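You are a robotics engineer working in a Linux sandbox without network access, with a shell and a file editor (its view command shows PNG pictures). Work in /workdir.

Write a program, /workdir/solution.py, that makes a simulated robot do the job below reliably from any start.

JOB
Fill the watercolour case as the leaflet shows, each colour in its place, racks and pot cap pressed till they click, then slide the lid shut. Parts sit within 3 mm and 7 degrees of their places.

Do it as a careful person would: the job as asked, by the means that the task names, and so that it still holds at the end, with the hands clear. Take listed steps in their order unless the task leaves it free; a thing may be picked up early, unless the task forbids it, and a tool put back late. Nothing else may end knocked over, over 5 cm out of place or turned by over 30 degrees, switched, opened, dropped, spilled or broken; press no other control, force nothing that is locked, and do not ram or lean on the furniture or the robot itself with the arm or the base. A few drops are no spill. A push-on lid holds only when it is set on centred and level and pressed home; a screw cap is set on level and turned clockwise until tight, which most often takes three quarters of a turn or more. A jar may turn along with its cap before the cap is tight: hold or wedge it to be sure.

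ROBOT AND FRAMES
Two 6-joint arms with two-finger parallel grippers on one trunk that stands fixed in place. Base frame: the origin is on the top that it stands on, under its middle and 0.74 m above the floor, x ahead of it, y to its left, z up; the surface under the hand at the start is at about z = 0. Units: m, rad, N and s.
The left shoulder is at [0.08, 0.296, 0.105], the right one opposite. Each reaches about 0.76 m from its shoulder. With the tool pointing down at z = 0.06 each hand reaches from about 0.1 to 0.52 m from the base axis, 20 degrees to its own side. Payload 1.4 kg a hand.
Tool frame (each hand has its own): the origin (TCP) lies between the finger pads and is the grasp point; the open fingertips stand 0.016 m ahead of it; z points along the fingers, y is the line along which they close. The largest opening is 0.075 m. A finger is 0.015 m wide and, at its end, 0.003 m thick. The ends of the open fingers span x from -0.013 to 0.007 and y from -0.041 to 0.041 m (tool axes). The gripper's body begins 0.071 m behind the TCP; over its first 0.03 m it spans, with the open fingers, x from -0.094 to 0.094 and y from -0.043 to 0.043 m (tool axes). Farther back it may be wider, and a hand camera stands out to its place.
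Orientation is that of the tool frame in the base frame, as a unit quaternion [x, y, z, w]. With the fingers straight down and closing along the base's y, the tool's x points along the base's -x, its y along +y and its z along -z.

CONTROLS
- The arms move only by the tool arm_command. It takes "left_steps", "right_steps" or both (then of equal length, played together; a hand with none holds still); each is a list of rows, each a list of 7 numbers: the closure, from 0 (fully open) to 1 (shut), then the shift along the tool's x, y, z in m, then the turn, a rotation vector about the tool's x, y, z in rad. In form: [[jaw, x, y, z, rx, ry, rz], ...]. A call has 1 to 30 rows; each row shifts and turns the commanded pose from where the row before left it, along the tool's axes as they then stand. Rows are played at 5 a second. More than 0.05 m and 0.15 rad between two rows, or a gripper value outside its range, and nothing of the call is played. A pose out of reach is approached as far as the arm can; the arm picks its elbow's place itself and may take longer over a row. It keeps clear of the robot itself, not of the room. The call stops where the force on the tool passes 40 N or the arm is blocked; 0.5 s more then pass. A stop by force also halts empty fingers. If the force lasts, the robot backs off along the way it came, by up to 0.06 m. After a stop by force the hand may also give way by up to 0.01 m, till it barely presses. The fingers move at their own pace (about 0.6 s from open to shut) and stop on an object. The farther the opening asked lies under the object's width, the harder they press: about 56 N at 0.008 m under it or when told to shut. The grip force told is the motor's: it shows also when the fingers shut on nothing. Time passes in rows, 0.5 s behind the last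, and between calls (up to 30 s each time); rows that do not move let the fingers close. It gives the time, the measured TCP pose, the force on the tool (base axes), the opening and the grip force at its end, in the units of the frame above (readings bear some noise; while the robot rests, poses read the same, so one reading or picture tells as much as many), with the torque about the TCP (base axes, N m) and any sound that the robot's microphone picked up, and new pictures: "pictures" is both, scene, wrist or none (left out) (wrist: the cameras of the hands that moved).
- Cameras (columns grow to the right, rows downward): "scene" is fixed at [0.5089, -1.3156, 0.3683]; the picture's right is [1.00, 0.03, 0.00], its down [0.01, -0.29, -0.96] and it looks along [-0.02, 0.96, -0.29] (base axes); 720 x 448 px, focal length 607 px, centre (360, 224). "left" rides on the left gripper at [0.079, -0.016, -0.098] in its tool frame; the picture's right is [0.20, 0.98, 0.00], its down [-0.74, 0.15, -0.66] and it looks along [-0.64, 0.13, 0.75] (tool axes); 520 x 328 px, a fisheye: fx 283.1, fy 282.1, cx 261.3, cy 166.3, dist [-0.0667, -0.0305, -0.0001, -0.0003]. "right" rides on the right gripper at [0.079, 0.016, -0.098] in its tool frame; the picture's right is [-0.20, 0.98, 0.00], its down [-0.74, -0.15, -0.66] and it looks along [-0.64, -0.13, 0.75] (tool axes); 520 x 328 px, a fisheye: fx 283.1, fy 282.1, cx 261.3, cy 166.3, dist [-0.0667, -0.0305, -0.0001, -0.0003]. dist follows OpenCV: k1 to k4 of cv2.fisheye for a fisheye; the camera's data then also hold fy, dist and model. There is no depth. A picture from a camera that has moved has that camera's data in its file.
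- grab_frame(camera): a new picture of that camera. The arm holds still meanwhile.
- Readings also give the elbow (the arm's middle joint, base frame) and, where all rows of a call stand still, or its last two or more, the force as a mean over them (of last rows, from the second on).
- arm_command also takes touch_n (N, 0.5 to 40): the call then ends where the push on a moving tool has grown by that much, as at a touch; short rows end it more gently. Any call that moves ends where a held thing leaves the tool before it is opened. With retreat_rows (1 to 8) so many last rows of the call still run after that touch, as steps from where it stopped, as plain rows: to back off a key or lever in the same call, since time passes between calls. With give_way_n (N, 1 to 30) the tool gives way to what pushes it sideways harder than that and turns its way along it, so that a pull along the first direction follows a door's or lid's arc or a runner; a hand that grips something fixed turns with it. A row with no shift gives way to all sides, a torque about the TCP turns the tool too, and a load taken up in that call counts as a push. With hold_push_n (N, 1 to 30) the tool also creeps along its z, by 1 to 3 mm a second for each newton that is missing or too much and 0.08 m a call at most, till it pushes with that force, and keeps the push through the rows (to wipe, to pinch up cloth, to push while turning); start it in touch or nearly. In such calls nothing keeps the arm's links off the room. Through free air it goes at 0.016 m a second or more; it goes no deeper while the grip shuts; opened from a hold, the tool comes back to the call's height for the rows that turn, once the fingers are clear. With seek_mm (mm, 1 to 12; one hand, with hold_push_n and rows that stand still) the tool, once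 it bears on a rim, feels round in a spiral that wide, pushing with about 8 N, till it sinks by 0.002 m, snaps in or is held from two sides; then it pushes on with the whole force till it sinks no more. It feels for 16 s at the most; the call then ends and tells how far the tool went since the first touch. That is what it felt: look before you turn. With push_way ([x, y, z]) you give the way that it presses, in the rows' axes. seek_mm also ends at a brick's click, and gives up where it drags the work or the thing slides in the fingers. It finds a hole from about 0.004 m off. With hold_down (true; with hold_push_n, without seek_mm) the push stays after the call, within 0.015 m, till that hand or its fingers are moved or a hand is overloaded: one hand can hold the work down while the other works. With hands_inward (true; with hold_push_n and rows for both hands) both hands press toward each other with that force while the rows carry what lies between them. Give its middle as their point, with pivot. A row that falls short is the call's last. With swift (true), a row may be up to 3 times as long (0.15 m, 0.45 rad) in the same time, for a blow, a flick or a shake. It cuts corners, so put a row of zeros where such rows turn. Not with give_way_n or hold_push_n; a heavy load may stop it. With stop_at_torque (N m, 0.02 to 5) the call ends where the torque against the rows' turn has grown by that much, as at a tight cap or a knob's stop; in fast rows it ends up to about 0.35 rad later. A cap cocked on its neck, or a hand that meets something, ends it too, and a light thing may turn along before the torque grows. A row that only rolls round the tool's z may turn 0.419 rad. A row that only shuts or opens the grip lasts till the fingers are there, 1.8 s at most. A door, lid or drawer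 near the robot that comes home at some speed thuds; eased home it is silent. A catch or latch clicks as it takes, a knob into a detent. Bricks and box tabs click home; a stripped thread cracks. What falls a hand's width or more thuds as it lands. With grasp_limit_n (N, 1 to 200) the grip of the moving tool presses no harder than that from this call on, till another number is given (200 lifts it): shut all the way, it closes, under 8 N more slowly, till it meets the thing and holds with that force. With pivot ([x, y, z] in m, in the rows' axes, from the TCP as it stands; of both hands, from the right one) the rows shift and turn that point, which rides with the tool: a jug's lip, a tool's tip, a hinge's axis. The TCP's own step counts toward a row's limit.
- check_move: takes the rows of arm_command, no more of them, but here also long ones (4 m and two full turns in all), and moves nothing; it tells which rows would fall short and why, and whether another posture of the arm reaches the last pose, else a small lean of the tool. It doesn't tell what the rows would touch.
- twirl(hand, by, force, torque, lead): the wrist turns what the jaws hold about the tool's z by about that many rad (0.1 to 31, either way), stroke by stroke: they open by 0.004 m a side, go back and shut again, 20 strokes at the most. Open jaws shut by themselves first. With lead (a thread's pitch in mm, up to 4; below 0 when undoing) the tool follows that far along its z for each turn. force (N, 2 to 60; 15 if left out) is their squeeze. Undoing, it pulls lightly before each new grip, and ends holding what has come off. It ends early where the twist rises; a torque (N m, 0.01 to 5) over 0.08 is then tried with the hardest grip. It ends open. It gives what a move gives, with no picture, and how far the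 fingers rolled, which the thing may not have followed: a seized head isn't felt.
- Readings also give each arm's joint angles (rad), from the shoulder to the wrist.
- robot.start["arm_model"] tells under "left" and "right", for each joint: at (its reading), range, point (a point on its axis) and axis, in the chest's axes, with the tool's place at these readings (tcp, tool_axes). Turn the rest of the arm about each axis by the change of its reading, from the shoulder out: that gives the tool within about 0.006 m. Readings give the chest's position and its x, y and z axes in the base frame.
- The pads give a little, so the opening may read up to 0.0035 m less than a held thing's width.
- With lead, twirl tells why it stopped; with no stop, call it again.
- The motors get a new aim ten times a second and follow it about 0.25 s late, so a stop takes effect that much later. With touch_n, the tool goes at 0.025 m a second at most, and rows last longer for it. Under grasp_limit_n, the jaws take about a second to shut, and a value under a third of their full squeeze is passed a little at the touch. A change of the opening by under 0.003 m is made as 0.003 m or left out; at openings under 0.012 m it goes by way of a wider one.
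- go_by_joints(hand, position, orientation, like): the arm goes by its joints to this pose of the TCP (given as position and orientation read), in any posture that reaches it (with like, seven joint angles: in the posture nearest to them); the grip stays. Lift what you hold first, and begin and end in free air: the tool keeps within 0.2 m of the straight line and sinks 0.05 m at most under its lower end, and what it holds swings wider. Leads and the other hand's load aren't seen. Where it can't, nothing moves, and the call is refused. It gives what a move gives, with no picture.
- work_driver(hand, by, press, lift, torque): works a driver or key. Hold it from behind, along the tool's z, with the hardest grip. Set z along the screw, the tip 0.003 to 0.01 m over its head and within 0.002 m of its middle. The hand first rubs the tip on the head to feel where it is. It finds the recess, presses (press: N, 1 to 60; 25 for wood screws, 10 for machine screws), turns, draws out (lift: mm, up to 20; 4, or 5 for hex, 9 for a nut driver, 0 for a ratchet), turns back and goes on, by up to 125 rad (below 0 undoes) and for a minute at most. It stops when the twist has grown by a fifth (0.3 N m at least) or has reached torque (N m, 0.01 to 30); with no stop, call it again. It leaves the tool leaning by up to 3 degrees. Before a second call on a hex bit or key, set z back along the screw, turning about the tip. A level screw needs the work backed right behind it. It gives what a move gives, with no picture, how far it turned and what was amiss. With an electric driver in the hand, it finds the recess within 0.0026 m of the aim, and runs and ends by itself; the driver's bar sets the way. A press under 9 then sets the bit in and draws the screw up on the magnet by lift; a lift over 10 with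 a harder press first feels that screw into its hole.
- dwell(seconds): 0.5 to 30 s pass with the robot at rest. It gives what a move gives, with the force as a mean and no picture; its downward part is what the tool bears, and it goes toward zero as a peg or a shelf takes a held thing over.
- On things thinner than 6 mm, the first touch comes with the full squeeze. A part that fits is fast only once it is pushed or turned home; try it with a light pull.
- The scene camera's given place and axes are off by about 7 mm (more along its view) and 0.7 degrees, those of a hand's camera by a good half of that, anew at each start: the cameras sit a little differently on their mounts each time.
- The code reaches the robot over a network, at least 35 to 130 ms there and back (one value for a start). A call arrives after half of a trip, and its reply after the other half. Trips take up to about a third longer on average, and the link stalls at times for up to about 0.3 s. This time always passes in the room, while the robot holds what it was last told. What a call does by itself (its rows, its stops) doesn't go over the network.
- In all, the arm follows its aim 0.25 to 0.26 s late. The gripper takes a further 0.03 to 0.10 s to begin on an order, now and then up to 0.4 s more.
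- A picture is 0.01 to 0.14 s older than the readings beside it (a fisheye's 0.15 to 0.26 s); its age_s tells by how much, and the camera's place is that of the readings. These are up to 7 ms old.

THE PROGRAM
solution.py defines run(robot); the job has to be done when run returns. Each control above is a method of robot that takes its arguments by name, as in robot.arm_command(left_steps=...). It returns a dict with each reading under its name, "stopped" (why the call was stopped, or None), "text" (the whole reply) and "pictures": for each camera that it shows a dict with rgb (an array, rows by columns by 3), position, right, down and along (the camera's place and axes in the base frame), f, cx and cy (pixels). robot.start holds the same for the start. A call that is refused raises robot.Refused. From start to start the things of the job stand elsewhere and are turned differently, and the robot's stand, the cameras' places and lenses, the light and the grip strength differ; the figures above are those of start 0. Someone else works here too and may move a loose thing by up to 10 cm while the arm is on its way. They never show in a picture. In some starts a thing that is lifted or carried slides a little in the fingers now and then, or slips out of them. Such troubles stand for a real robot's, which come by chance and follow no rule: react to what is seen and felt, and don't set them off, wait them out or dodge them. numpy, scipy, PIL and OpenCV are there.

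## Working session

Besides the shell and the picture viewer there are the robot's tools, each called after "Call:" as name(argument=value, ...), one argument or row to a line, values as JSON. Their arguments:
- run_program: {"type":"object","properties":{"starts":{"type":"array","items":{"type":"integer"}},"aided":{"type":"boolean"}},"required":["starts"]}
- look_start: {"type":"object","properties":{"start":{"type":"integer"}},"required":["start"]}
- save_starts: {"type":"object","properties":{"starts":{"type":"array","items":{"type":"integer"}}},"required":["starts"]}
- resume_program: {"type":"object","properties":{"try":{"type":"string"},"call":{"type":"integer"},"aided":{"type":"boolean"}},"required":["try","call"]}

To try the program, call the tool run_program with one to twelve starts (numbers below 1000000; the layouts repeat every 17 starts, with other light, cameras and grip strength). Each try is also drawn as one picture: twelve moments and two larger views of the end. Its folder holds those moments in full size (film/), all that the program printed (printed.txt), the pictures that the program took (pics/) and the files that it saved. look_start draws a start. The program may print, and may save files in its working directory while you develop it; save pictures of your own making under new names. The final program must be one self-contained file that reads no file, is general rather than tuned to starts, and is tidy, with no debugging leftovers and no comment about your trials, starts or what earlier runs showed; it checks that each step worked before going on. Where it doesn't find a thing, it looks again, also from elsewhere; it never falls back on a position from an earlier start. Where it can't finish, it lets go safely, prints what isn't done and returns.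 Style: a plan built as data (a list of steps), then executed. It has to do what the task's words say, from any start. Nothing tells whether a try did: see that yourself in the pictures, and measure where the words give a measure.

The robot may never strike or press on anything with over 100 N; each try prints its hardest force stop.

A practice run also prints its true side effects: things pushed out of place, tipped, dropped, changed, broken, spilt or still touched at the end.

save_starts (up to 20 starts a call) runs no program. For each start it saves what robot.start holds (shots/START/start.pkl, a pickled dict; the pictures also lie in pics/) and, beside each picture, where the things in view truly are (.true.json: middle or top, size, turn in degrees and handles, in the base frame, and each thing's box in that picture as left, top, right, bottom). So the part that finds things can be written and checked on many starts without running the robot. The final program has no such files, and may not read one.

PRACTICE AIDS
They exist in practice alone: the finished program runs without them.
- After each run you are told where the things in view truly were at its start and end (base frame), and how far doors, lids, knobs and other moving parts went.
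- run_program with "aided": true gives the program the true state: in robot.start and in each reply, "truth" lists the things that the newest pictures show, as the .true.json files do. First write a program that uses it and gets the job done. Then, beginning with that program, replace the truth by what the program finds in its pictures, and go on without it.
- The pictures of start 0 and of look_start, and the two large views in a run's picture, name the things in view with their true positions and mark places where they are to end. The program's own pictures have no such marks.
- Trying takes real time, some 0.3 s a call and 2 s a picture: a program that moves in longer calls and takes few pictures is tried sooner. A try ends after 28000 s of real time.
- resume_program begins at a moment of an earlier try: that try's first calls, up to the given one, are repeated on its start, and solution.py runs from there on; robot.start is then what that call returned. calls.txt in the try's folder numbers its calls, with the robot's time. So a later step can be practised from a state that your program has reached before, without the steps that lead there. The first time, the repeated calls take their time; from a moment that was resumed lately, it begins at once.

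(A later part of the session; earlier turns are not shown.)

```bash
cd /workdir && grep -n "^def \|^class \|^    def \|^[A-Z_, ]* = " src/a_geometry.py src/b_vision.py src/c_scene.py src/e_calibration.py | cut -c1-190 | sed 's/^src\///' ; cat t90.py
```

```text
a_geometry.py:21:MM = 0.001
a_geometry.py:22:DEG = np.pi / 180
a_geometry.py:23:UP = np.array([0.0, 0.0, 1.0])
a_geometry.py:26:class Trouble(Exception):
a_geometry.py:32:def pose(at=(0, 0, 0), turn=None):
a_geometry.py:34:    T = np.tile(np.eye(4), at.shape[:-1] + (1, 1))
a_geometry.py:41:def shift(x=0.0, y=0.0, z=0.0):
a_geometry.py:45:def spin(axis, angle):
a_geometry.py:46:    T = np.tile(np.eye(4), np.shape(angle) + (1, 1))
a_geometry.py:54:def rot_x(angle):
a_geometry.py:58:def rot_y(angle):
a_geometry.py:62:def rot_z(angle):
a_geometry.py:66:def rot(vector):
a_geometry.py:70:def flat(x, y, yaw, z=0.0):
a_geometry.py:74:def inv(T):
a_geometry.py:79:def apply(T, points):
a_geometry.py:84:def rotvec(T):
a_geometry.py:88:def nudge(T, step):
a_geometry.py:93:def between(A, B):
a_geometry.py:98:def heading(v):
a_geometry.py:102:def yaw_of(T):
a_geometry.py:106:def tilt_of(T):
a_geometry.py:110:def level(T, z=0.0):
a_geometry.py:114:def levelled(T):
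a_geometry.py:121:def wrap(angle, period=2 * np.pi):
a_geometry.py:125:def norm(v):
a_geometry.py:129:def unit(v):
a_geometry.py:133:def ramp(value, low, high):
a_geometry.py:137:def combinations(*choices):
a_geometry.py:142:def box_distance(points, low, high):
a_geometry.py:148:def ball_gap(balls, others):
a_geometry.py:154:def placed(T, balls):
a_geometry.py:159:DOWN = rot_y(np.pi)
a_geometry.py:165:SHOULDER, UPPER_ARM, FOREARM, WRIST = 0.02, 0.264, (0.245, 0.06), 0.074
a_geometry.py:166:TOOL = np.array([0.044, 0.0, 0.1662])
a_geometry.py:167:JOINT_LOW = np.array([-2.58, -1.53, 0.25, -1.535, -1.53, -2.055])
a_geometry.py:168:JOINT_HIGH = np.array([2.58, 2.05, 3.05, 1.535, 1.53, 2.055])
a_geometry.py:169:JOINT_AXES = (2, 1, 1, 1, 0, 2)
a_geometry.py:172:def links(root, q):
a_geometry.py:184:def forward(root, q):
a_geometry.py:188:def inverse(root, T):
a_geometry.py:192:    M = rot_z(-yaw) @ T @ DOWN
a_geometry.py:205:def twists(frames, axes, point):
a_geometry.py:210:def jacobian(root, q, point):
a_geometry.py:215:FINGER_BALLS = MM * np.array([
a_geometry.py:220:BODY_BALLS = MM * np.array(
a_geometry.py:223:CAMERA_BALL = MM * np.array([87, 0, -107, 21])
a_geometry.py:224:HAND_OUTLINE = MM * np.array([[0, 0, -20, 55], [-45, 0, -80, 65], [-44, 0, -150, 42], [20, 0, -95, 50], [85, 0, -107, 40]])
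a_geometry.py:225:UPPER_BALLS = np.array([[0, 0, z, 0.04 if z else 0.048] for z in np.linspace(0, UPPER_ARM, 7)]
a_geometry.py:227:FORE_BALLS = np.array([[x, 0, FOREARM[1], 0.038] for x in np.linspace(0.03, FOREARM[0], 6)]
a_geometry.py:229:MOTOR_BALLS = np.array([[0.035, 0, -WRIST, 0.038], [0.072, 0, -WRIST, 0.04]])
a_geometry.py:230:PILLAR_BALLS = np.array([[0, 0, -0.09, 0.038], [0, 0, -0.06, 0.038]])
a_geometry.py:231:MAST_BALLS = np.array([[0, 0, 0.01, 0.056], [0, 0, 0.04, 0.057], [0, 0, 0.08, 0.041]]
a_geometry.py:233:FOOT = MM * np.array([39, 103, 59])     # the box round an arm's foot that the controller keeps the hand out of
a_geometry.py:236:def hand_balls(side, gap):
a_geometry.py:242:def arm_balls(root, q):
b_vision.py:3:class View:
b_vision.py:6:    def __init__(self, picture):
b_vision.py:22:    def eye(self):
b_vision.py:26:    def tone(self):
b_vision.py:33:    def balance(self, gain):
b_vision.py:36:    def project(self, points):
b_vision.py:46:    def sees(self, pixels, blocked=None):
b_vision.py:53:    def cover(self, hulls, margin=2):
b_vision.py:64:    def without(self, hulls):
b_vision.py:70:    def cover_balls(self, balls):
b_vision.py:80:def sample(image, pixels, how=cv2.INTER_LINEAR):
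b_vision.py:86:def warmth(tone):
b_vision.py:91:def likeness(tone, colour):
b_vision.py:102:ANY, BRIGHT, DARK, LINE, PAINTED, ON_WHITE, WARM, COOL = range(8)
b_vision.py:105:def edge(a, b, look=ANY, step=4.0):
b_vision.py:113:def loop(corners, look, step=4.0):
b_vision.py:117:def rectangle(half_x, half_y, z, x=0.0, y=0.0):
b_vision.py:121:def ring(radius, z, look, x=0.0, y=0.0, count=32):
b_vision.py:126:def facing(wire, eye, slant=0.0):
b_vision.py:131:def silhouette(half_x, half_y, low, high, eye, look, step):
b_vision.py:138:def behind(points, eye, boxes):
b_vision.py:149:def box_corners(low, high):
b_vision.py:154:CASE_LENGTH, CASE_WIDTH, CASE_HEIGHT = 128, 75, 51
b_vision.py:155:INNER_LENGTH, INNER_WIDTH, SILL, FLOOR, DECK, DECK_EDGE = 120, 65, 41.6, 13, 18.4, 44
b_vision.py:156:GROOVE = (42.7, 47.2)
b_vision.py:157:POT_SEAT, WELL_SEATS = (83, 27.8), ((64, -30.1), (102, -30.1))
b_vision.py:158:RACK_SEATS = ((-41.7, 26), (-41.7, -26))
b_vision.py:159:CASE_WALLS = [((-CASE_LENGTH, INNER_WIDTH, 0), (CASE_LENGTH, CASE_WIDTH, CASE_HEIGHT)),
b_vision.py:165:BOARD_SIZE, BOARD_HEIGHT = (154, 129.5), 6
b_vision.py:166:LEAFLET_WIDTH, LEAFLET_TOP = 211.5, (146, 266)
b_vision.py:169:def case_outline(eye, up=UP):
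b_vision.py:176:def case_edges():
b_vision.py:187:CASE_EDGES = case_edges()
b_vision.py:188:CASE_MOUTH = loop(rectangle(INNER_LENGTH, INNER_WIDTH, CASE_HEIGHT)[::-1], ANY)
b_vision.py:189:CASE_MOUTH = CASE_MOUTH[CASE_MOUTH[:, 0] < MM * (INNER_LENGTH - 0.1)]
b_vision.py:192:def case_wire(eye, up=UP):
b_vision.py:201:def board_outline(eye, up=UP):
b_vision.py:205:def board_wire(eye, up=UP):
b_vision.py:211:def leaflet_corners():
b_vision.py:216:def leaflet_wire(eye, up=UP):
b_vision.py:220:PAN_BODY, PAINT = (10, 15, 10.7), (9.5, 14.5, 13.3)
b_vision.py:223:def pan_wire(eye, up=UP):
b_vision.py:250:RACK, CELL, CELL_PITCH, CELL_FLOOR = (61.5, 18.5, 10), (10.6, 15.6), 24, 2
b_vision.py:253:def rack_top():
b_vision.py:258:RACK_TOP = rack_top()
b_vision.py:261:def rack_wire(eye, up=UP):
b_vision.py:265:WELL, POT, CAP = (16.2, 17), (18.8, 24), (20.7, 10)
b_vision.py:266:WELL_MOUTH = 13.6
b_vision.py:269:def cylinder_wire(radius, height, eye, top, bottom=ANY):
b_vision.py:286:def well_wire(eye, up=UP):
b_vision.py:291:def pot_wire(eye, up=UP):
b_vision.py:295:def cap_wire(eye, up=UP):
b_vision.py:299:BRUSH_RADIUS, BRUSH_BUTT, BRUSH_NECK, BRUSH_FERRULE, BRUSH_TIP = 4.0, -78, 41, 64.5, 79
b_vision.py:302:def brush_wire(eye, up=UP):
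b_vision.py:315:LID, LID_BAND, HANDLE = (123.5, 68.5, 3.6), (119.3, 61.2), (21.4, 7, 21)
b_vision.py:318:def lid_wire(eye, up=UP):
b_vision.py:327:FINGER_EDGES = np.array([[[7, 21.6, -45], [7, 7.45, -11.1]], [[7, 7.45, -11.1], [7, 2.8, 15]],
b_vision.py:331:def finger_wire(gap, eye):
b_vision.py:340:def finger_hulls(gap):
b_vision.py:352:class Fit:
b_vision.py:359:def edge_strength(view, pixels, normals, looks, reach, blocked, paint):
b_vision.py:397:def fit(view, wire_of, T, spread, reaches=(8, 5, 3, 2), paint=None, blocked=None, hidden=None, start=None):
b_vision.py:419:        J = np.c_[across, np.cross(points - now[:3, 3], across)]
c_scene.py:6:BOARD_PLACES = [shift(-0.185, 0.3), shift(-0.185, -0.3)]
c_scene.py:9:def grey_gain(rgb, usable):
c_scene.py:20:def worth(view, points):
c_scene.py:26:def best_place(score_of, T, xs, ys, degrees):
c_scene.py:33:def around(reach, step):
c_scene.py:37:def sweep(view, wire_of, T, reach, turn, size):
c_scene.py:45:    def contrast(poses):
c_scene.py:55:def quad_marks(corners):
c_scene.py:64:def find_bench(view):
c_scene.py:74:    def match(poses):
c_scene.py:81:    T, _ = best_place(match, shift(0.5), around(0.39, 0.03), around(0.69, 0.03), around(90, 5))
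c_scene.py:86:def find_leaflet(views, T):
c_scene.py:92:    def contrast(poses):
c_scene.py:101:    T, _ = best_place(contrast, T, around(0.06, 0.004), 0, around(7, 1))
c_scene.py:102:    T, _ = best_place(contrast, T, 0, around(0.18, 0.003), 0)
c_scene.py:107:MAP_CORNER = np.array([-0.7, -0.7])
c_scene.py:110:def colour_map(views, mask_of, bench, height, step):
c_scene.py:119:def find_box(views, bench, kind, T, reach, turn):
c_scene.py:125:    def match(poses):
c_scene.py:128:    T, _ = best_place(match, T, around(reach, 0.015), around(reach, 0.015), around(turn, 7.5))
c_scene.py:134:def red_streaks(views, bench):
c_scene.py:136:    def red(tone):
e_calibration.py:5:JOINT_NOISE = 0.001 * np.array([2, 2, 2, 3, 3, 3])
e_calibration.py:6:FIT_NOISE = np.diag([0.0003] * 3 + [0.0015] * 3) ** 2
e_calibration.py:9:def both_parts(turn):
e_calibration.py:14:class Calibration:
e_calibration.py:17:    def __init__(self, arms):
e_calibration.py:22:    def add(self, landmark, doubt):
e_calibration.py:29:    def model(self, view, landmark):
e_calibration.py:31:        T = view.tool if landmark is None else landmark.T
e_calibration.py:44:    def sight(self, view, landmark, coarse=False):
e_calibration.py:62:    def solve(self, rounds=4):
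e_calibration.py:65:            H = np.diag(self.doubt ** -2)
from dl import *
S=pickle.load(open('sits.pkl','rb'))
def judge(kind,case,wanted,views):
    hidden=lambda p,eye:behind(apply(inv(case),p),apply(inv(case),eye),CASE_WALLS[:4])
    top=apply(wanted,kind.middle+kind.half*UP);rows=[];sc=[]
    for v in views:
        f=fit(v,kind.upper_wire,wanted,(0.003,0.003,0.0002,0.005,0.005,0.03),(10,7,4,3,2),paint_at(v,kind,wanted),hidden=hidden)
        if f.count<12: continue
        ray=top-v.eye;rows.append((np.c_[np.eye(2),-ray[:2]/ray[2]],(f.T-wanted)[:2,3],f.score))
    if not rows: return 0,0,0,0,0
    A=np.vstack([r[0]*r[2] for r in rows]+[np.diag([.3,.3,.1])]);b=np.r_[(*[r[1]*r[2] for r in rows],0,0,0)]
    x=np.linalg.lstsq(A,b,rcond=None)[0]/MM
    return np.mean([r[2] for r in rows]),min(r[2] for r in rows),norm(x[:2]),x[2],max(norm(r[1]) for r in rows)/MM
if __name__=='__main__':
  R={}
  for e in S:
    st=PLAN[e['k']];k=st.kind;T=e['case']@st.T;t=e['truth']
    ok=t is None or (t[2]<2.1 and t[4]<5 and norm(t[:2])<3 or k in(BRUSH_KIND,RACK_KIND,CAP_KIND))
    R.setdefault((k.name,'ok' if ok else 'BAD'),[]).append(judge(k,e['case'],T,e['views'])+(e['run'][4:]+':%d'%e['call'],))
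    if k is PAN_KIND and ok:
        for n,D in (('high',shift(z=-.007)),('tiltx',inv(shift(y=-.015)@rot_x(.24)@shift(y=.015))),('tilty',inv(shift(x=.01)@rot_y(.35)@shift(x=-.01)))):
            R.setdefault((k.name,n),[]).append(judge(k,e['case'],T@D,e['views'])+('',))
    if k in (WELL_KIND,POT_KIND) and ok:
        R.setdefault((k.name,'tilt'),[]).append(judge(k,e['case'],T@inv(shift(x=.016)@rot_y(.19)@shift(x=-.016)),e['views'])+('',))
        R.setdefault((k.name,'high'),[]).append(judge(k,e['case'],T@shift(.003,0,-.006),e['views'])+('',))
  for key,r in sorted(R.items()):
    a=np.array([x[:5] for x in r]);print(key,len(r),*['%s %s'%(n,np.round(np.percentile(a[:,i],(0,5,50,95,100)),2 if i<2 else 1).tolist()) for i,n in ((0,'sc'),(2,'xy'),(3,'z'),(4,'max'))])
  pickle.dump(R,open('R.pkl','wb'))
```

```bash
cd /workdir && cat t52.py; sed -n 110,120p src/a_geometry.py; sed -n 201,210p src/b_vision.py; sed -n 352,358p src/b_vision.py; sed -n 397,432p src/b_vision.py; sed -n 37,53p src/c_scene.py
```

```text
from t19 import *
import lib
class Sim(Worker):
    def __init__(s,room,arms): s.room,s.hands,s.arms,s.done,s.busy,s.txt=room,arms,room.arms,{},arms[0],''; s.homes=[b.T for b in room.boards]
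    def take(s,part,m): s.txt+=" %s%s%d>%d(%.1f)"%("PINCH "*int(m.grasp.width<.004),m.arm.name[0],tilt_of(m.start@m.grasp.T@DOWN)/DEG,tilt_of(m.end@m.grasp.shut@DOWN)/DEG,m.cost)
    def put(s,part,m): part.T=m.end
    def insert(s,part,m,step): part.T=m.end; part.seat=inv(s.room.case.T)@m.end; return True
    def search(s,*a): pass
    def approach(s,*a): return True
    def drag(s,d):
        p=d.part;p.drags+=1;T=dragged(p,apply(d.tool,fingertip(d.tool)),d.way)
        s.txt+=' D%s(%d,t%d,g%.1f)'%(p.kind.name[0],norm(d.way)/MM,tilt_of(d.tool@DOWN)/DEG,d.gain)
        if p.kind is BOARD_KIND:
            for q in s.room.parts:
                if q.seat is None and q.kind is LID_KIND: q.T=T@inv(p.T)@q.T
            p.T=T
        else: p.T=s.room.settled(p.kind,levelled(T))
    def slide(s,part,path,force=0):
        m,done=farthest_move(s.room,s.hands,part,path);s.txt+=' S%s(%d/%d)'%(part.kind.name[0],len(done),len(path));return done[-1]
    def spot_case(s,v): pass
    def draw_back(s,a): pass
for s in map(int,sys.argv[1:]):
    room,arms=getroom(s);w=Sim(room,arms);out='';t0=time.time()
    un=[c for c in ROW if not any(p.colour==c for p in room.parts)]
    for p in room.parts:
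        if p.kind is PAN_KIND: p.colour=p.colour or un.pop()
    for step in PLAN[1:-2]:
        if os.environ.get('LID') and step.kind not in (None,LID_KIND): p=w.part_for(step);p.seat=step.T;p.T=room.case.T@p.seat;continue
        w.txt='';t=time.time()
        try: step.action(w,step)
        except Trouble as e:
            w.txt+=' X '+str(e)
            if step.kind is not None and step.kind is not LID_KIND: p=w.part_for(step);p.seat=step.T;p.T=room.case.T@p.seat
        if len(w.txt)>28 or 'S' in w.txt or 'D' in w.txt or 'X' in w.txt or 'P' in w.txt: out+='\n   %s %.0fs:%s'%(step.name,time.time()-t,w.txt)
        if step.name=='lid':
            B=inv(room.bench)@room.case.T;out+=' case '+fmt(B)+' e%.1f'%min(entry_costs(a,room.case.T) for a in arms)
    print(s,'%.0fs'%(time.time()-t0),out,flush=True)
def level(T, z=0.0):
    return flat(*T[:2, 3], yaw_of(T), z)


def levelled(T):
    """T turned the short way so that one of its axes stands upright."""
    axis = np.abs(T[2, :3]).argmax()
    way = np.cross(T[:3, axis] * np.sign(T[2, axis]), UP)
    return nudge(T, np.r_[0, 0, 0, unit(way) * np.arcsin(norm(way))])


def board_outline(eye, up=UP):
    return silhouette(*BOARD_SIZE, 0, BOARD_HEIGHT, eye, COOL, 6)


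def board_wire(eye, up=UP):
    wire = silhouette(*BOARD_SIZE, 0, BOARD_HEIGHT, eye, DARK, 5)
    wire[wire[:, 2] > 0, 6] = ANY
    return wire


class Fit:
    T: np.ndarray
    score: float        # share of the visible samples that lie on an edge
    count: int          # visible samples
    info: np.ndarray    # what the picture alone tells about a nudge of T


def fit(view, wire_of, T, spread, reaches=(8, 5, 3, 2), paint=None, blocked=None, hidden=None, start=None):
    """The pose near T at which a wire lies on the picture's edges.

    spread holds the doubt in T as six deviations or as a covariance, both for a nudge.
    """
    blocked = view.blocked if blocked is None else blocked
    prior = np.diag(1 / np.square(spread)) if np.ndim(spread) == 1 else np.linalg.inv(spread)
    now = T if start is None else start
    for reach in np.repeat(reaches, 2):
        wire = wire_of(apply(inv(now), view.eye), now[2, :3])
        points = apply(now, wire[:, :3])
        pixels = view.project(points)
        shown = view.sees(pixels, blocked)
        if hidden is not None:
            shown &= ~hidden(points, view.eye)
        if shown.sum() < 6:
            return Fit(now, 0.0, 0, np.zeros((6, 6)))
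        wire, points, pixels = wire[shown], points[shown], pixels[shown]
        slopes = np.stack([view.project(points + 1e-5 * e) - pixels for e in np.eye(3)], 2) / 1e-5
        tangents = unit(np.einsum("nij,nj->ni", slopes, wire[:, 3:6] @ now[:3, :3].T))
        normals = tangents[:, ::-1] * (1, -1)
        across = np.einsum("ni,nij->nj", normals, slopes)
        J = np.c_[across, np.cross(points - now[:3, 3], across)]
        offsets, strengths = edge_strength(view, pixels, normals, wire[:, 6], reach + 1, blocked, paint)
        step, rows, moved = np.zeros(6), np.arange(len(J)), between(T, now)
        for _ in range(5):
            misses = offsets - (J @ step)[:, None]
            weights = strengths * np.exp(-0.5 * (misses / (reach / 2.5)) ** 2)
            best = weights.argmax(1)
            weight = weights[rows, best] / (0.3 + 0.1 * reach) ** 2
            info = J.T @ (J * weight[:, None])
            step = np.linalg.solve(info + prior, J.T @ (weight * offsets[rows, best]) - prior @ moved)
        now = nudge(now, step)
    return Fit(now, float(weights[rows, best].mean()), len(J), info)


def sweep(view, wire_of, T, reach, turn, size):
    """Of the level shifts up to reach and the turns up to turn degrees of a thing this size, the one on most edges."""
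    wire = wire_of(apply(inv(T), view.eye), T[2, :3])
    wire = wire[::1 + len(wire) // 200]
    ahead, behind_it = (view.project(apply(T, wire[:, :3] + way * wire[:, 3:6])) for way in (1e-4, -1e-4))
    across = 2 * unit(ahead - behind_it)[:, ::-1] * (1, -1)
    sign, base = (wire[:, 6] == BRIGHT) * 1.0 - (wire[:, 6] == DARK), pose(T[:3, 3])

    def contrast(poses):
        pixels = view.project(apply(poses @ inv(base) @ T, wire[:, :3]))
        rise = sample(view.tone, pixels + across) - sample(view.tone, pixels - across)
        rise = np.where(sign, sign * rise.mean(-1), norm(rise) / np.sqrt(3)).clip(0)
        return np.where(view.sees(pixels), rise / (rise + 0.6), 0.2).sum(-1)

    best, _ = best_place(contrast, base, around(reach, 0.0012), around(reach, 0.0012), around(turn, 0.0015 / size / DEG))
    return best @ inv(base) @ T
```

```bash
cd /workdir && cat > e2.py <<'EOF'
from ed import *
# ---- d_arm: net count of clicks
sub('d_arm', '''        self.sounds = []                # what was heard while it moved, each with the tool's place
''', '''        self.clicks = 0                 # of parts that it heard click home, less those that it heard pop out
''')
sub('d_arm', '''        self.sounds += [(word, position) for word in (reply.get("heard") or "").replace(",", " ").split()]
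        self.gap = reply[self.name + "_finger_gap"]
''', '''        self.gap = reply[self.name + "_finger_gap"]
        self.listen(reply)

    def listen(self, reply):
        heard = reply.get("heard") or ""
        self.clicks += heard.count("snap") - heard.count("pop")
        return reply
''')
sub('d_arm', 'View(self.robot.grab_frame(camera=self.name)["pictures"][self.name])', 'View(self.listen(self.robot.grab_frame(camera=self.name))["pictures"][self.name])')
sub('d_arm', '''    def friction(self, q):''', '''    @property
    def empty(self):
        """Whether the fingers have shut farther than what they took would let them."""
        return self.gap < max(self.grasp.width - 0.005, 0.0003)

    def friction(self, q):''')

# ---- j_grasps
sub('j_grasps', 'opening = height * np.sin(tilt) + 6', 'opening = height * np.sin(tilt) + 8')
sub('j_grasps', '''cost=abs(centre[0]) / 100)],
''', '''cost=abs(centre[0]) / 100)],
    "board": [grasp for end in HALF_TURN for y in (55, -48)
              for grasp in across((-48, y, 11), (0, 0, 0), 18, FROM_ABOVE, rot_z(np.pi / 2 + end), floor=7.5)],
''')
cut('j_grasps', 'def tool_costs', 'def uneven', '''def tool_costs(room, arm, tools, opening, boxes, leeway=0.02):
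    """How awkward it is to bring the tool to each pose from its hover; infinite where that can't be done."""
    q = inverse(arm.root, np.array([tools, hover(tools, 0.012), hover(tools)]))
    slack, tilt = arm.slack(q).min(0), tilt_of(tools @ DOWN)
    costs, able = np.full(slack.shape, np.inf), (slack > leeway) & (tilt < 65 * DEG)
    if able.any():
        q = q[:, able]
        gaps = room.clearance(arm, q, opening, None, boxes, planning=True)
        gaps[0] += 0.002
        costs[able] = (np.where(gaps.min(0) > 0.002, ramp(gaps.min(0), 0.006, 0.002) + 2 * ramp(gaps[1:].min(0), 0.006, 0.002), np.inf)
                       + 3 * ramp(arm.self_gap(q[0], opening), 0.014, 0.003) + 1.5 * ramp((q - arm.bend(q))[0, :, 2], 0.65, 0.35)
                       + 0.03 * np.abs(q[0, :, 4:]) @ (3, 1))
    for T in room.mishaps:
        costs += 1.5 * ramp(norm(tools[..., :3, 3] - T[:3, 3]), 0.12, 0.07) * ramp(norm(norm(tools[..., :3, :3] - T[:3, :3])), 0.6, 0.15)
    return costs + (tilt / (45 * DEG)) ** 2 + 0.6 * ramp(slack, 0.25, 0.02)


def grasp_costs(room, arm, grasps, poses, boxes, taking, seating):
    """How awkward each grasp of a part is at each of its poses."""
    openings = np.array([grasp.opening - 0.004 * seating for grasp in grasps])
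    tools = poses @ np.array([grasp.T if taking else grasp.shut for grasp in grasps])[:, None]
    costs = np.zeros(tools.shape[:2]) + np.array([[grasp.cost if taking else 0] for grasp in grasps])
    for opening in np.unique(openings):
        costs[openings == opening] += tool_costs(room, arm, tools[openings == opening], opening, boxes, 0.14 if seating else 0.02)
    return costs


''')
sub('j_grasps', 'for off in (reach - 0.3, reach - 0.42, np.abs(reaches - 0.33).max(0)):', 'for off in (reach - 0.3, reach - 0.41, reach - 0.52, np.abs(reaches - 0.33).max(0)):')
cut('j_grasps', 'def first_move', 'def farthest_move', '''def leaning(kind, T, place, degrees):
    """A part at rest at T, and the same tipped onto its edges by so much, about the axes of a level place."""
    middle = apply(T, kind.middle)
    poses = pose(middle) @ rot(degrees * DEG * np.vstack([0 * UP, place[:3, :2].T, -place[:3, :2].T])) @ pose(-middle) @ T
    lows = apply(poses, kind.rim)[..., 2].min(-1)
    return pose(np.outer(lows[0] - lows, UP)) @ poses


def first_move(room, arms, part, seat, fitters=()):
    """The first of the easiest moves, with regrasps where needed, by which one of the fitters seats a part.

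    Without a seat the part is to stand upright anywhere. None if there are no such moves.
    """
    kind, holder = part.kind, next((arm for arm in arms if arm.held is part), None)
    grasps = GRASPS[kind.name] + ([replace(holder.grasp, shut=inv(holder.hold), cost=np.inf, fitting=np.inf)] if holder else [])
    toppled = len(kind.rests) > 1 and (holder is not None or part.T[2, 2] < 0.7)

    def options(poses, taking, skip=(), seating=False):
        """By arm and grasp, the least cost at some poses, of which the first is preferred, and the equal pose that has it."""
        poses = (np.reshape(poses, (-1, 1, 4, 4)) @ kind.symmetry).reshape(-1, 4, 4)
        costs = np.array([grasp_costs(room, arm, grasps, poses, room.boxes([part, *skip]), taking, seating) for arm in arms])
        costs[..., len(kind.symmetry):] += 1
        if seating:
            tools = poses @ np.array([grasp.shut for grasp in grasps])[:, None]
            eyes = np.array([apply(tools, arm.mount[:3, 3]) for arm in arms]).reshape(-1, 3)
            costs += 0.7 * room.behind_walls(eyes, apply(poses[0], 2 * kind.middle)).reshape(costs.shape)
        return [costs.min(-1), poses[costs.argmin(-1)]]

    def stop(place, rest, lean):
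        """The options for setting the part down on a place and for taking it again."""
        T = room.settled(kind, place @ rest)
        return options(leaning(kind, T, place, lean) if toppled else T, False), options(T, True)

    def price(a, b):
        return 1.5 + (a[0] + b[0]).min()

    here, goals = options(part.T, True), []
    if holder:
        here[0] = np.where([[arm is holder and grasp is grasps[-1] for grasp in grasps] for arm in arms], 0, np.inf)
    if seat is not None:
        beneath = [other for other in room.parts if other.seat is not None and other.kind in (RACK_KIND, POT_KIND)
                   and norm((other.T - seat)[:2, 3]) < other.kind.half.max()]
        goals = [options(seat, False, beneath, True)]
        goals[0][0] = 2 * goals[0][0] + [[grasp.fitting if arm in fitters else np.inf for grasp in grasps] for arm in arms]
    ways = [(price(here, goal), goal) for goal in goals]
    if np.isfinite(here[0]).any() and min([cost for cost, _ in ways], default=np.inf) > 3.5:
        places = free_places(room, part, arms)
        stops = [stop(place, kind.rests[0], 28) for place in places]
        onward = [(min((price(up, goal) for goal in goals), default=0), down) for down, up in stops]
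        ways += [(price(here, down) + cost, down) for cost, down in onward]
        if not any(np.isfinite(cost) for cost, _ in ways):
            stops += [stop(place @ rot_z(end), rest, 20) for place in places for end in HALF_TURN for rest in kind.rests[1:3] * toppled]
            ways += [(price(here, down) + min(price(up, stand) + cost for cost, stand in onward), down) for down, up in stops]
    cost, there = min(ways, key=lambda way: way[0], default=(np.inf, None))
    if not np.isfinite(cost):
        return None
    best = np.unravel_index((here[0] + there[0]).argmin(), here[0].shape)
    return Move(arms[best[0]], grasps[best[1]], here[1][best], there[1][best], here[0][best], any(there is goal for goal in goals))


''')

# ---- j_slides
cut('j_slides', 'def best_drag', '    boxes = room.boxes([part]) + [(part.T, *box)', '''def gains_at(room, part, poses, cost_of):
    """What is gained by drawing a thing to each of some poses, which lie in rows along the ways that lead to them."""
    kind, underside = part.kind, apply(part.T, part.kind.corners)[:, 2].min()
    in_the_way = [(T, low, high) for T, low, high in room.boxes([part]) if T[2, 3] + MM * high[2] > underside + 0.002
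                  and box_distance(apply(inv(T) @ part.T, kind.surface)[:, :2], MM * np.array(low[:2]), MM * np.array(high[:2])).min() > 0.002]
    gaps = room.plan_gap(np.concatenate([[part.T], poses.reshape(-1, 4, 4)]), kind.rim[:len(kind.rim) // 2:2], in_the_way)
    free = np.cumprod(gaps[1:].reshape(poses.shape[:-2]) > min(gaps[0] - 0.001, 0.004), -1) > 0
    room_gained = np.minimum(gaps[1:], 0.025).reshape(free.shape) - min(gaps[0], 0.025)
    return np.where(free, cost_of(part.T) - cost_of(poses) + 12 * room_gained, -np.inf)


def fan(count):
    """Level ways in all directions, in so many steps each."""
    return apply(rot_z(np.arange(24) * np.pi / 12), np.outer(np.arange(1, count + 1), (0.012, 0, 0)))


def board_path(room, board, cost_of):
    """The straight, free way for a board that lowers the cost of its pose most; None if there is little to gain."""
    ways = fan(13)
    gains = gains_at(room, board, pose(ways) @ board.T, cost_of) - 12 * norm(ways)
    best = np.unravel_index(gains.argmax(), gains.shape)
    return slide(board.T, pose(ways[best]) @ board.T) if gains[best] > 0.5 else None


def best_drag(room, arms, part, cost_of):
    """The drag of a part that lowers the cost of its pose most; None if there is none."""
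    kind = part.kind
    spots = np.c_[(*combinations(*(around(max(half - 0.015, 0), 0.04) for half in kind.half[:2]), kind.middle[2] + kind.half[2]),)]
    points, ways = apply(part.T, spots), fan(8)
    gains = gains_at(room, part, dragged(part, points[:, None, None], ways), cost_of) - 2 * norm(ways) - 3 * norm(spots[:, None, None, :2])
''')
sub('j_slides', '''    boxes = [(thing.T, *thing.kind.boxes[0]) for thing in room.boards + room.parts if thing.seat is None]
''', '''    boxes = [(thing.T, *thing.kind.boxes[0]) for thing in room.boards + room.parts if thing.seat is None and not room.in_case(thing)]
''')
sub('f_parts', ', rot_z([0]), weight=6, outline=board_outline', ', rot_z([0]), outline=board_outline')
EOF
python3 e2.py && echo ok
```

```text
ok
```

```bash
cd /workdir && cat > e3.py <<'EOF'
from ed import *
# ---- j_slides: obstacles are given
cut('j_slides', 'def gains_at', '    gaps = room.plan_gap(np.concatenate', '''def gains_at(room, part, poses, cost_of, boxes):
    """What is gained by drawing a thing to each of some poses, which lie in rows along the ways that lead to them."""
''')
sub('j_slides', 'kind.rim[:len(kind.rim) // 2:2], in_the_way)', 'part.kind.rim[:len(part.kind.rim) // 2:2], boxes)')
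sub('j_slides', '''    ways = fan(13)
    gains = gains_at(room, board, pose(ways) @ board.T, cost_of) - 12 * norm(ways)
''', '''    ways, boxes = fan(13), [(thing.T, *thing.kind.boxes[0]) for thing in (room.case, *room.boards) if thing is not board]
    gains = gains_at(room, board, pose(ways) @ board.T, cost_of, boxes) - 12 * norm(ways)
''')
sub('j_slides', '''    kind = part.kind
    spots =''', '''    kind, underside = part.kind, apply(part.T, part.kind.corners)[:, 2].min()
    in_the_way = [(T, low, high) for T, low, high in room.boxes([part]) if T[2, 3] + MM * high[2] > underside + 0.002
                  and box_distance(apply(inv(T) @ part.T, kind.surface)[:, :2], MM * np.array(low[:2]), MM * np.array(high[:2])).min() > 0]
    spots =''')
sub('j_slides', '''    gains = gains_at(room, part, dragged(part, points[:, None, None], ways), cost_of) - 2 * norm(ways) - 3 * norm(spots[:, None, None, :2])
''', '''    gains = gains_at(room, part, dragged(part, points[:, None, None], ways), cost_of, in_the_way)
    gains -= 2 * norm(ways) + 3 * norm(spots[:, None, None, :2])
''')

# ---- j_grasps: rim grasps
sub('j_grasps', '''    fitting: float      # the cost of leading it into its seat so
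''', '''    fitting: float      # the cost of leading it into its seat so
    by_rim: bool = False
''')
cut('j_grasps', 'def by_the_rim', 'ROUND_ABOUT, FROM', '''def astride(kind, tilt, gap, end):
    """The tool in a cup's frame, tilted from straight down, with one fingertip low on its wall and the other a gap away."""
    return shift(0, -kind.half[0], 0.005) @ rot_x(tilt) @ shift(0, gap / 2, 0.016) @ rot_z(end) @ DOWN


def by_the_rim(kind):
    """Slanting grasps of a cup's near wall, for one that is too far away to be taken across."""
    return [Grasp(astride(kind, tilt, opening, end), astride(kind, 0, CUP_WALL, end), opening, CUP_WALL, 2, np.inf, True)
            for tilt, end in zip(*combinations(np.array([35, 45, 52, 58, 64]) * DEG, HALF_TURN))
            for opening in [2 * kind.half[2] * np.sin(tilt) + 0.008]]


''')
sub('j_grasps', 'HOVER, SPARE = 0.055, 0.014', 'HOVER, SPARE, CUP_WALL = 0.055, 0.014, 0.002')
sub('j_grasps', 'by_the_rim(16, 17, 2.5)', 'by_the_rim(WELL_KIND)')
sub('j_grasps', 'by_the_rim(19, 24, 1.5)', 'by_the_rim(POT_KIND)')

# ---- k_handler
sub('k_handler', '"lid": 56, "case": 56}', '"lid": 56, "case": 56, "board": 56}')
sub('k_handler', '''        self.homes = []     # where the boards stood
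''', '''        self.home = None    # where the board with the lid stood
''')
sub('k_handler', 'self.hands, self.homes = hands, [board.T for board in room.boards]', 'self.hands, self.home = hands, room.boards[1].T')
sub('k_handler', 'self.room.travel(arm, inverse(arm.root, tool), still=2)', 'self.room.travel(arm, arm.reach(tool[None])[0], still=2)')
cut('k_handler', '    def recover', '    def spot(', '''    def recover(self, everywhere):
        """After a trouble: get the hand clear, look anew round it or everywhere, and put down what it holds."""
        room, arm = self.room, self.busy
        if not self.hands:
            return
        if not arm.synced:
            arm.sync()
        part, middle = arm.held, arm.tool[:3, 3]
        room.mishaps.append(arm.tool)
        if part is not None and (part.seat is not None or arm.empty):
            arm.held = None
            room.parts = [other for other in room.parts if other is not part or part.seat is not None]
        if arm.held is None and arm.gap > arm.opening + 0.002:
            arm.grip(min(arm.gap + 0.01, FULL_GAP))
        way = room.way_out(arm, arm.q, np.clip(0.09 - middle[2], 0.01, 0.06))
        arm.follow([moved(arm, arm.q, share * way) for share in np.linspace(0.2, 1, 5)], 0.012)
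        self.search(None if everywhere else middle)
        for arm in self.hands:
            if arm.held is not None:
                self.put_away(arm)

''')
cut('k_handler', '            colour = min(PAINTS', '        return part.T', '''            part.paints.append(tone)
            room.name_paints()
            likeliest = min(PAINTS, key=lambda name: unlike(tone, PAINTS[name]))
            note("  colour", part.colour, likeliest, "%.1f" % unlike(tone, PAINTS[likeliest]), tone)
            if part.colour != likeliest and (part.colour is None or unlike(tone, PAINTS[part.colour]) > 15):
                room.phantoms.append((kind, part.middle))
                raise Trouble(f"the pan is not {part.colour}")
''')
sub('k_handler', '''        if arm.gap < max(arm.grasp.width - 0.005, 0.0003):
            raise Trouble(f"the {kind.name} slipped''', '''        if arm.empty:
            raise Trouble(f"the {kind.name} slipped''')
sub('k_handler', '''        if part.kind in (LID_KIND, CASE_KIND):
            return False
''', '''        if part.kind in LARGE_KINDS:
            return False
''')
sub('k_handler', '''        arm.glide(hover(wanted, 0.012), wanted, shift(z=error - heights(wanted)[1] - 0.008) @ wanted, still=2)
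''', '''        floor = shift(z=error - heights(wanted)[1]) @ wanted
        arm.glide(hover(wanted, 0.012), shift(z=0.006) @ floor, still=2)
        step = np.clip(14 * arm.give(UP), 0.003, 0.014)
        for depth in np.arange(step - 0.006, step + 0.0075, step):
            before = apply(arm.tool, PAD)[2]
            arm.glide(shift(z=-depth) @ floor, still=2)
            if before - apply(arm.tool, PAD)[2] < 0.7 * step:
                break
''')
sub('k_handler', '''heights(arm.tool) / MM, arm.force)''', '''heights(arm.tool) / MM, arm.force, "step %.0f depth %.0f" % (step / MM, depth / MM))''')
cut('k_handler', '    def approach', '    def seize', '''    def approach(self, part, move):
        """Bring the open hand over a thing and look at it; False if the move then turns out not to suit."""
        arm, room, colour = move.arm, self.room, part.colour
        equal = inv(part.T) @ move.start
        part.T, arm.opening = move.start, move.grasp.opening
        if part.seat is not None:
            part.seat = part.seat @ equal
        view = self.go(arm, hover(part.T @ move.grasp.T))
        if part.kind is not BOARD_KIND:
            self.spot(part, view, height=0.004)
        if part.kind in LARGE_KINDS:
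            return norm(between(move.start, part.T)[3:]) < 0.22
        rim = apply(room.case.T, CASE_RIM + MM * CASE_HEIGHT * UP)
        if norm(rim - part.middle).min() < 0.1 and view.sees(view.project(rim)).mean() > 0.3:
            self.spot_case(view)
        seen = shift(z=apply(move.start, part.kind.middle)[2] - part.middle[2]) @ part.T
        gap = room.clearance(arm, arm.reach((seen @ move.grasp.T)[None]), arm.opening, None, room.boxes([part]))[0]
        if gap > -0.0015 and part.colour == colour and norm(between(move.start, seen)[3:]) < 0.22:
            return True
        note("replan gap %.1f" % (gap / MM), between(move.start, seen))
        part.T = seen
        return False

''')
sub('k_handler', '        if kind is not CASE_KIND:\n            self.spot(part, self.room.look(arm), 0.004', '        if kind not in (CASE_KIND, BOARD_KIND, BRUSH_KIND):\n            self.spot(part, self.room.look(arm), 0.004')
sub('k_handler', '(3 if kind in (LID_KIND, CASE_KIND) else 1)', '(3 if kind in LARGE_KINDS else 1)')
sub('f_parts', 'KINDS = (LID_KIND, RACK', 'LARGE_KINDS = (LID_KIND, CASE_KIND, BOARD_KIND)\nKINDS = (LID_KIND, RACK')
cut('k_handler', '    def take(', '    def let_go', '''    def pinch(self, part, move):
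        """Slide the lower finger over the ground up to a cup and shut the upper one over its rim; gives its pose in the tool frame."""
        arm, grasp, kind = move.arm, move.grasp, part.kind
        arm.glide(hover(part.T @ grasp.T, 0.018), still=2)
        self.spot(part, self.room.look(arm), 0.004)
        before, down, against = (part.T @ shift(0, y, z) @ grasp.T for y, z in ((-0.005, 0), (-0.005, -0.01), (0.004, -0.01)))
        arm.glide(before, down, pace=0.006, forces=(NO_FORCE, -1.5 * UP))
        note("pinch down", between(part.T @ grasp.T, arm.tool), truth(kind.name))
        arm.glide(against, pace=0.004, forces=(-1.5 * UP,))
        note("pinch against", between(part.T @ grasp.T, arm.tool), truth(kind.name))
        arm.grip(0, grasp_limit_n=GRIP_FORCES[kind.name])
        tilt = np.arcsin(np.clip((arm.gap - CUP_WALL) / (2 * kind.half[2] - 0.003), 0, np.sin(tilt_of(grasp.T @ DOWN))))
        note("pinch gap %.1f tilt %.0f" % (arm.gap / MM, tilt / DEG), truth(kind.name))
        return inv(astride(kind, tilt, arm.gap, yaw_of(grasp.shut @ DOWN)))

    def take(self, part, move):
        arm = move.arm
        arm.hold, arm.held, arm.grasp = (self.pinch if move.grasp.by_rim else self.seize)(part, move), part, move.grasp
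        arm.glide(hover(arm.tool), pace=0.02, still=2)
        if arm.empty:
            raise Trouble(f"the {part.kind.name} did not come along")

''')
sub('k_handler', '''        part.T = level(part.T @ inv(move.end) @ level(move.end)) @ inv(level(move.end)) @ move.end
        self.spot(part, self.draw_back(arm))
''', '''        part.T = self.room.settled(part.kind, levelled(part.T))
        self.spot(part, self.draw_back(arm), 0.014)

    def put_away(self, arm):
        """Stand what an arm holds on a free place."""
        move = first_move(self.room, [arm], arm.held, None)
        if move is None:
            raise Trouble(f"there is no place to put the {arm.held.kind.name}")
        note("== put away", "tilt %.0f" % (tilt_of(move.end @ inv(arm.hold) @ DOWN) / DEG), "lean %.0f" % (tilt_of(move.end) / DEG))
        self.put(arm.held, move)
''')
sub('k_handler', 'Take hold of the case or its lid and slide it', 'Take hold of the case, its lid or a board and slide it')
sub('k_handler', '''        view = self.go(arm, hover(drag.tool))
        if part.kind is not BOARD_KIND:
            self.spot(part, view, height=0.004)
''', '''        self.spot(part, self.go(arm, hover(drag.tool)), height=0.004)
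''')
sub('k_handler', 'press = -(3 + 1.8 * part.kind.weight) * UP', 'press = -(3 + 0.6 * part.kind.weight) * UP')
sub('k_handler', '''        part.T = dragged(part, start, way)
        view = self.draw_back(arm)
        if part.kind is BOARD_KIND:
            return self.search(part.middle)
        part.T = room.settled(part.kind, levelled(part.T))
        self.spot(part, view, 0.018, 0.004)
''', '''        part.T = room.settled(part.kind, levelled(dragged(part, start, way)))
        self.spot(part, self.draw_back(arm), 0.018, 0.004)
''')
sub('k_handler', 'def move_case(self, cost_of, suits=lambda place, spare: True):', 'def move_case(self, cost_of, suits):')
sub('k_handler', 'self.slide(room.case, path, 7)', 'self.slide(room.case, path, 5.5)')
cut('k_handler', '    def bring_nearer', None, '''    def move_board(self, board, path):
        """Slide the lid's board by a brush rest, and look where it and the lid have got to."""
        board.drags += 1
        before, board.T = board.T, level(self.slide(board, path, 3.5))
        for part in self.room.parts:
            if part.seat is None and board.covers(part, before):
                part.T = board.T @ inv(before) @ part.T
        self.draw_back(self.busy)
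        self.search(board.middle)
        note("BOARD", between(self.home, board.T))

    def bring_nearer(self, part):
        """Drag a part, or the board under the lid, to where it is easier to take; False if that can't be done."""
        room, board = self.room, self.room.boards[1]

        def cost_of(poses):
            return remoteness(room, self.hands, part.kind, poses)

        if part.kind is LID_KIND and board.drags < 3 and board.covers(part, board.T):
            path = board_path(room, board, lambda poses: cost_of(poses @ inv(board.T) @ part.T))
            if path is not None:
                self.move_board(board, path)
                return True
        if part.drags > 4 or part.kind in (WELL_KIND, POT_KIND, BRUSH_KIND) or room.in_case(part):
            return False
        drag = best_drag(room, self.hands, part, cost_of)
        if drag is not None:
            self.drag(drag)
        return drag is not None
''')
sub('k_handler', 'if part.seat is None and board.covers(part, before):', 'if part.seat is None and Part(BOARD_KIND, before).covers(part):')
sub('k_handler', 'board.covers(part, board.T)', 'board.covers(part)')
sub('f_parts', '''    def overlaps(self, other):''', '''    def covers(self, other):
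        """Whether the middle of another thing lies within this one's outline."""
        return box_distance(apply(inv(self.T), other.middle)[:2], -self.kind.half[:2], self.kind.half[:2]) < 0

    def overlaps(self, other):''')
cut('g_room', '    def in_case', '    def ground', '')
import re,glob
for f in glob.glob('src/*.py'):
    s=open(f).read(); t=re.sub(r'room\.in_case\(', 'room.case.covers(', s)
    if t!=s: open(f,'w').write(t)
s=open('dev.py').read()
s=s.replace("_follow = Arm.follow","Arm.force = property(lambda arm: np.array(arm.reply[arm.name + '_contact_force']))\n_follow = Arm.follow")
open('dev.py','w').write(s)
EOF
python3 e3.py && grep -n "in_case\|lifted\|\.stopped\|sounds\|homes" src/*.py
```

```text
src/l_worker.py:337:        for board, home in zip(self.room.boards, self.homes):
```

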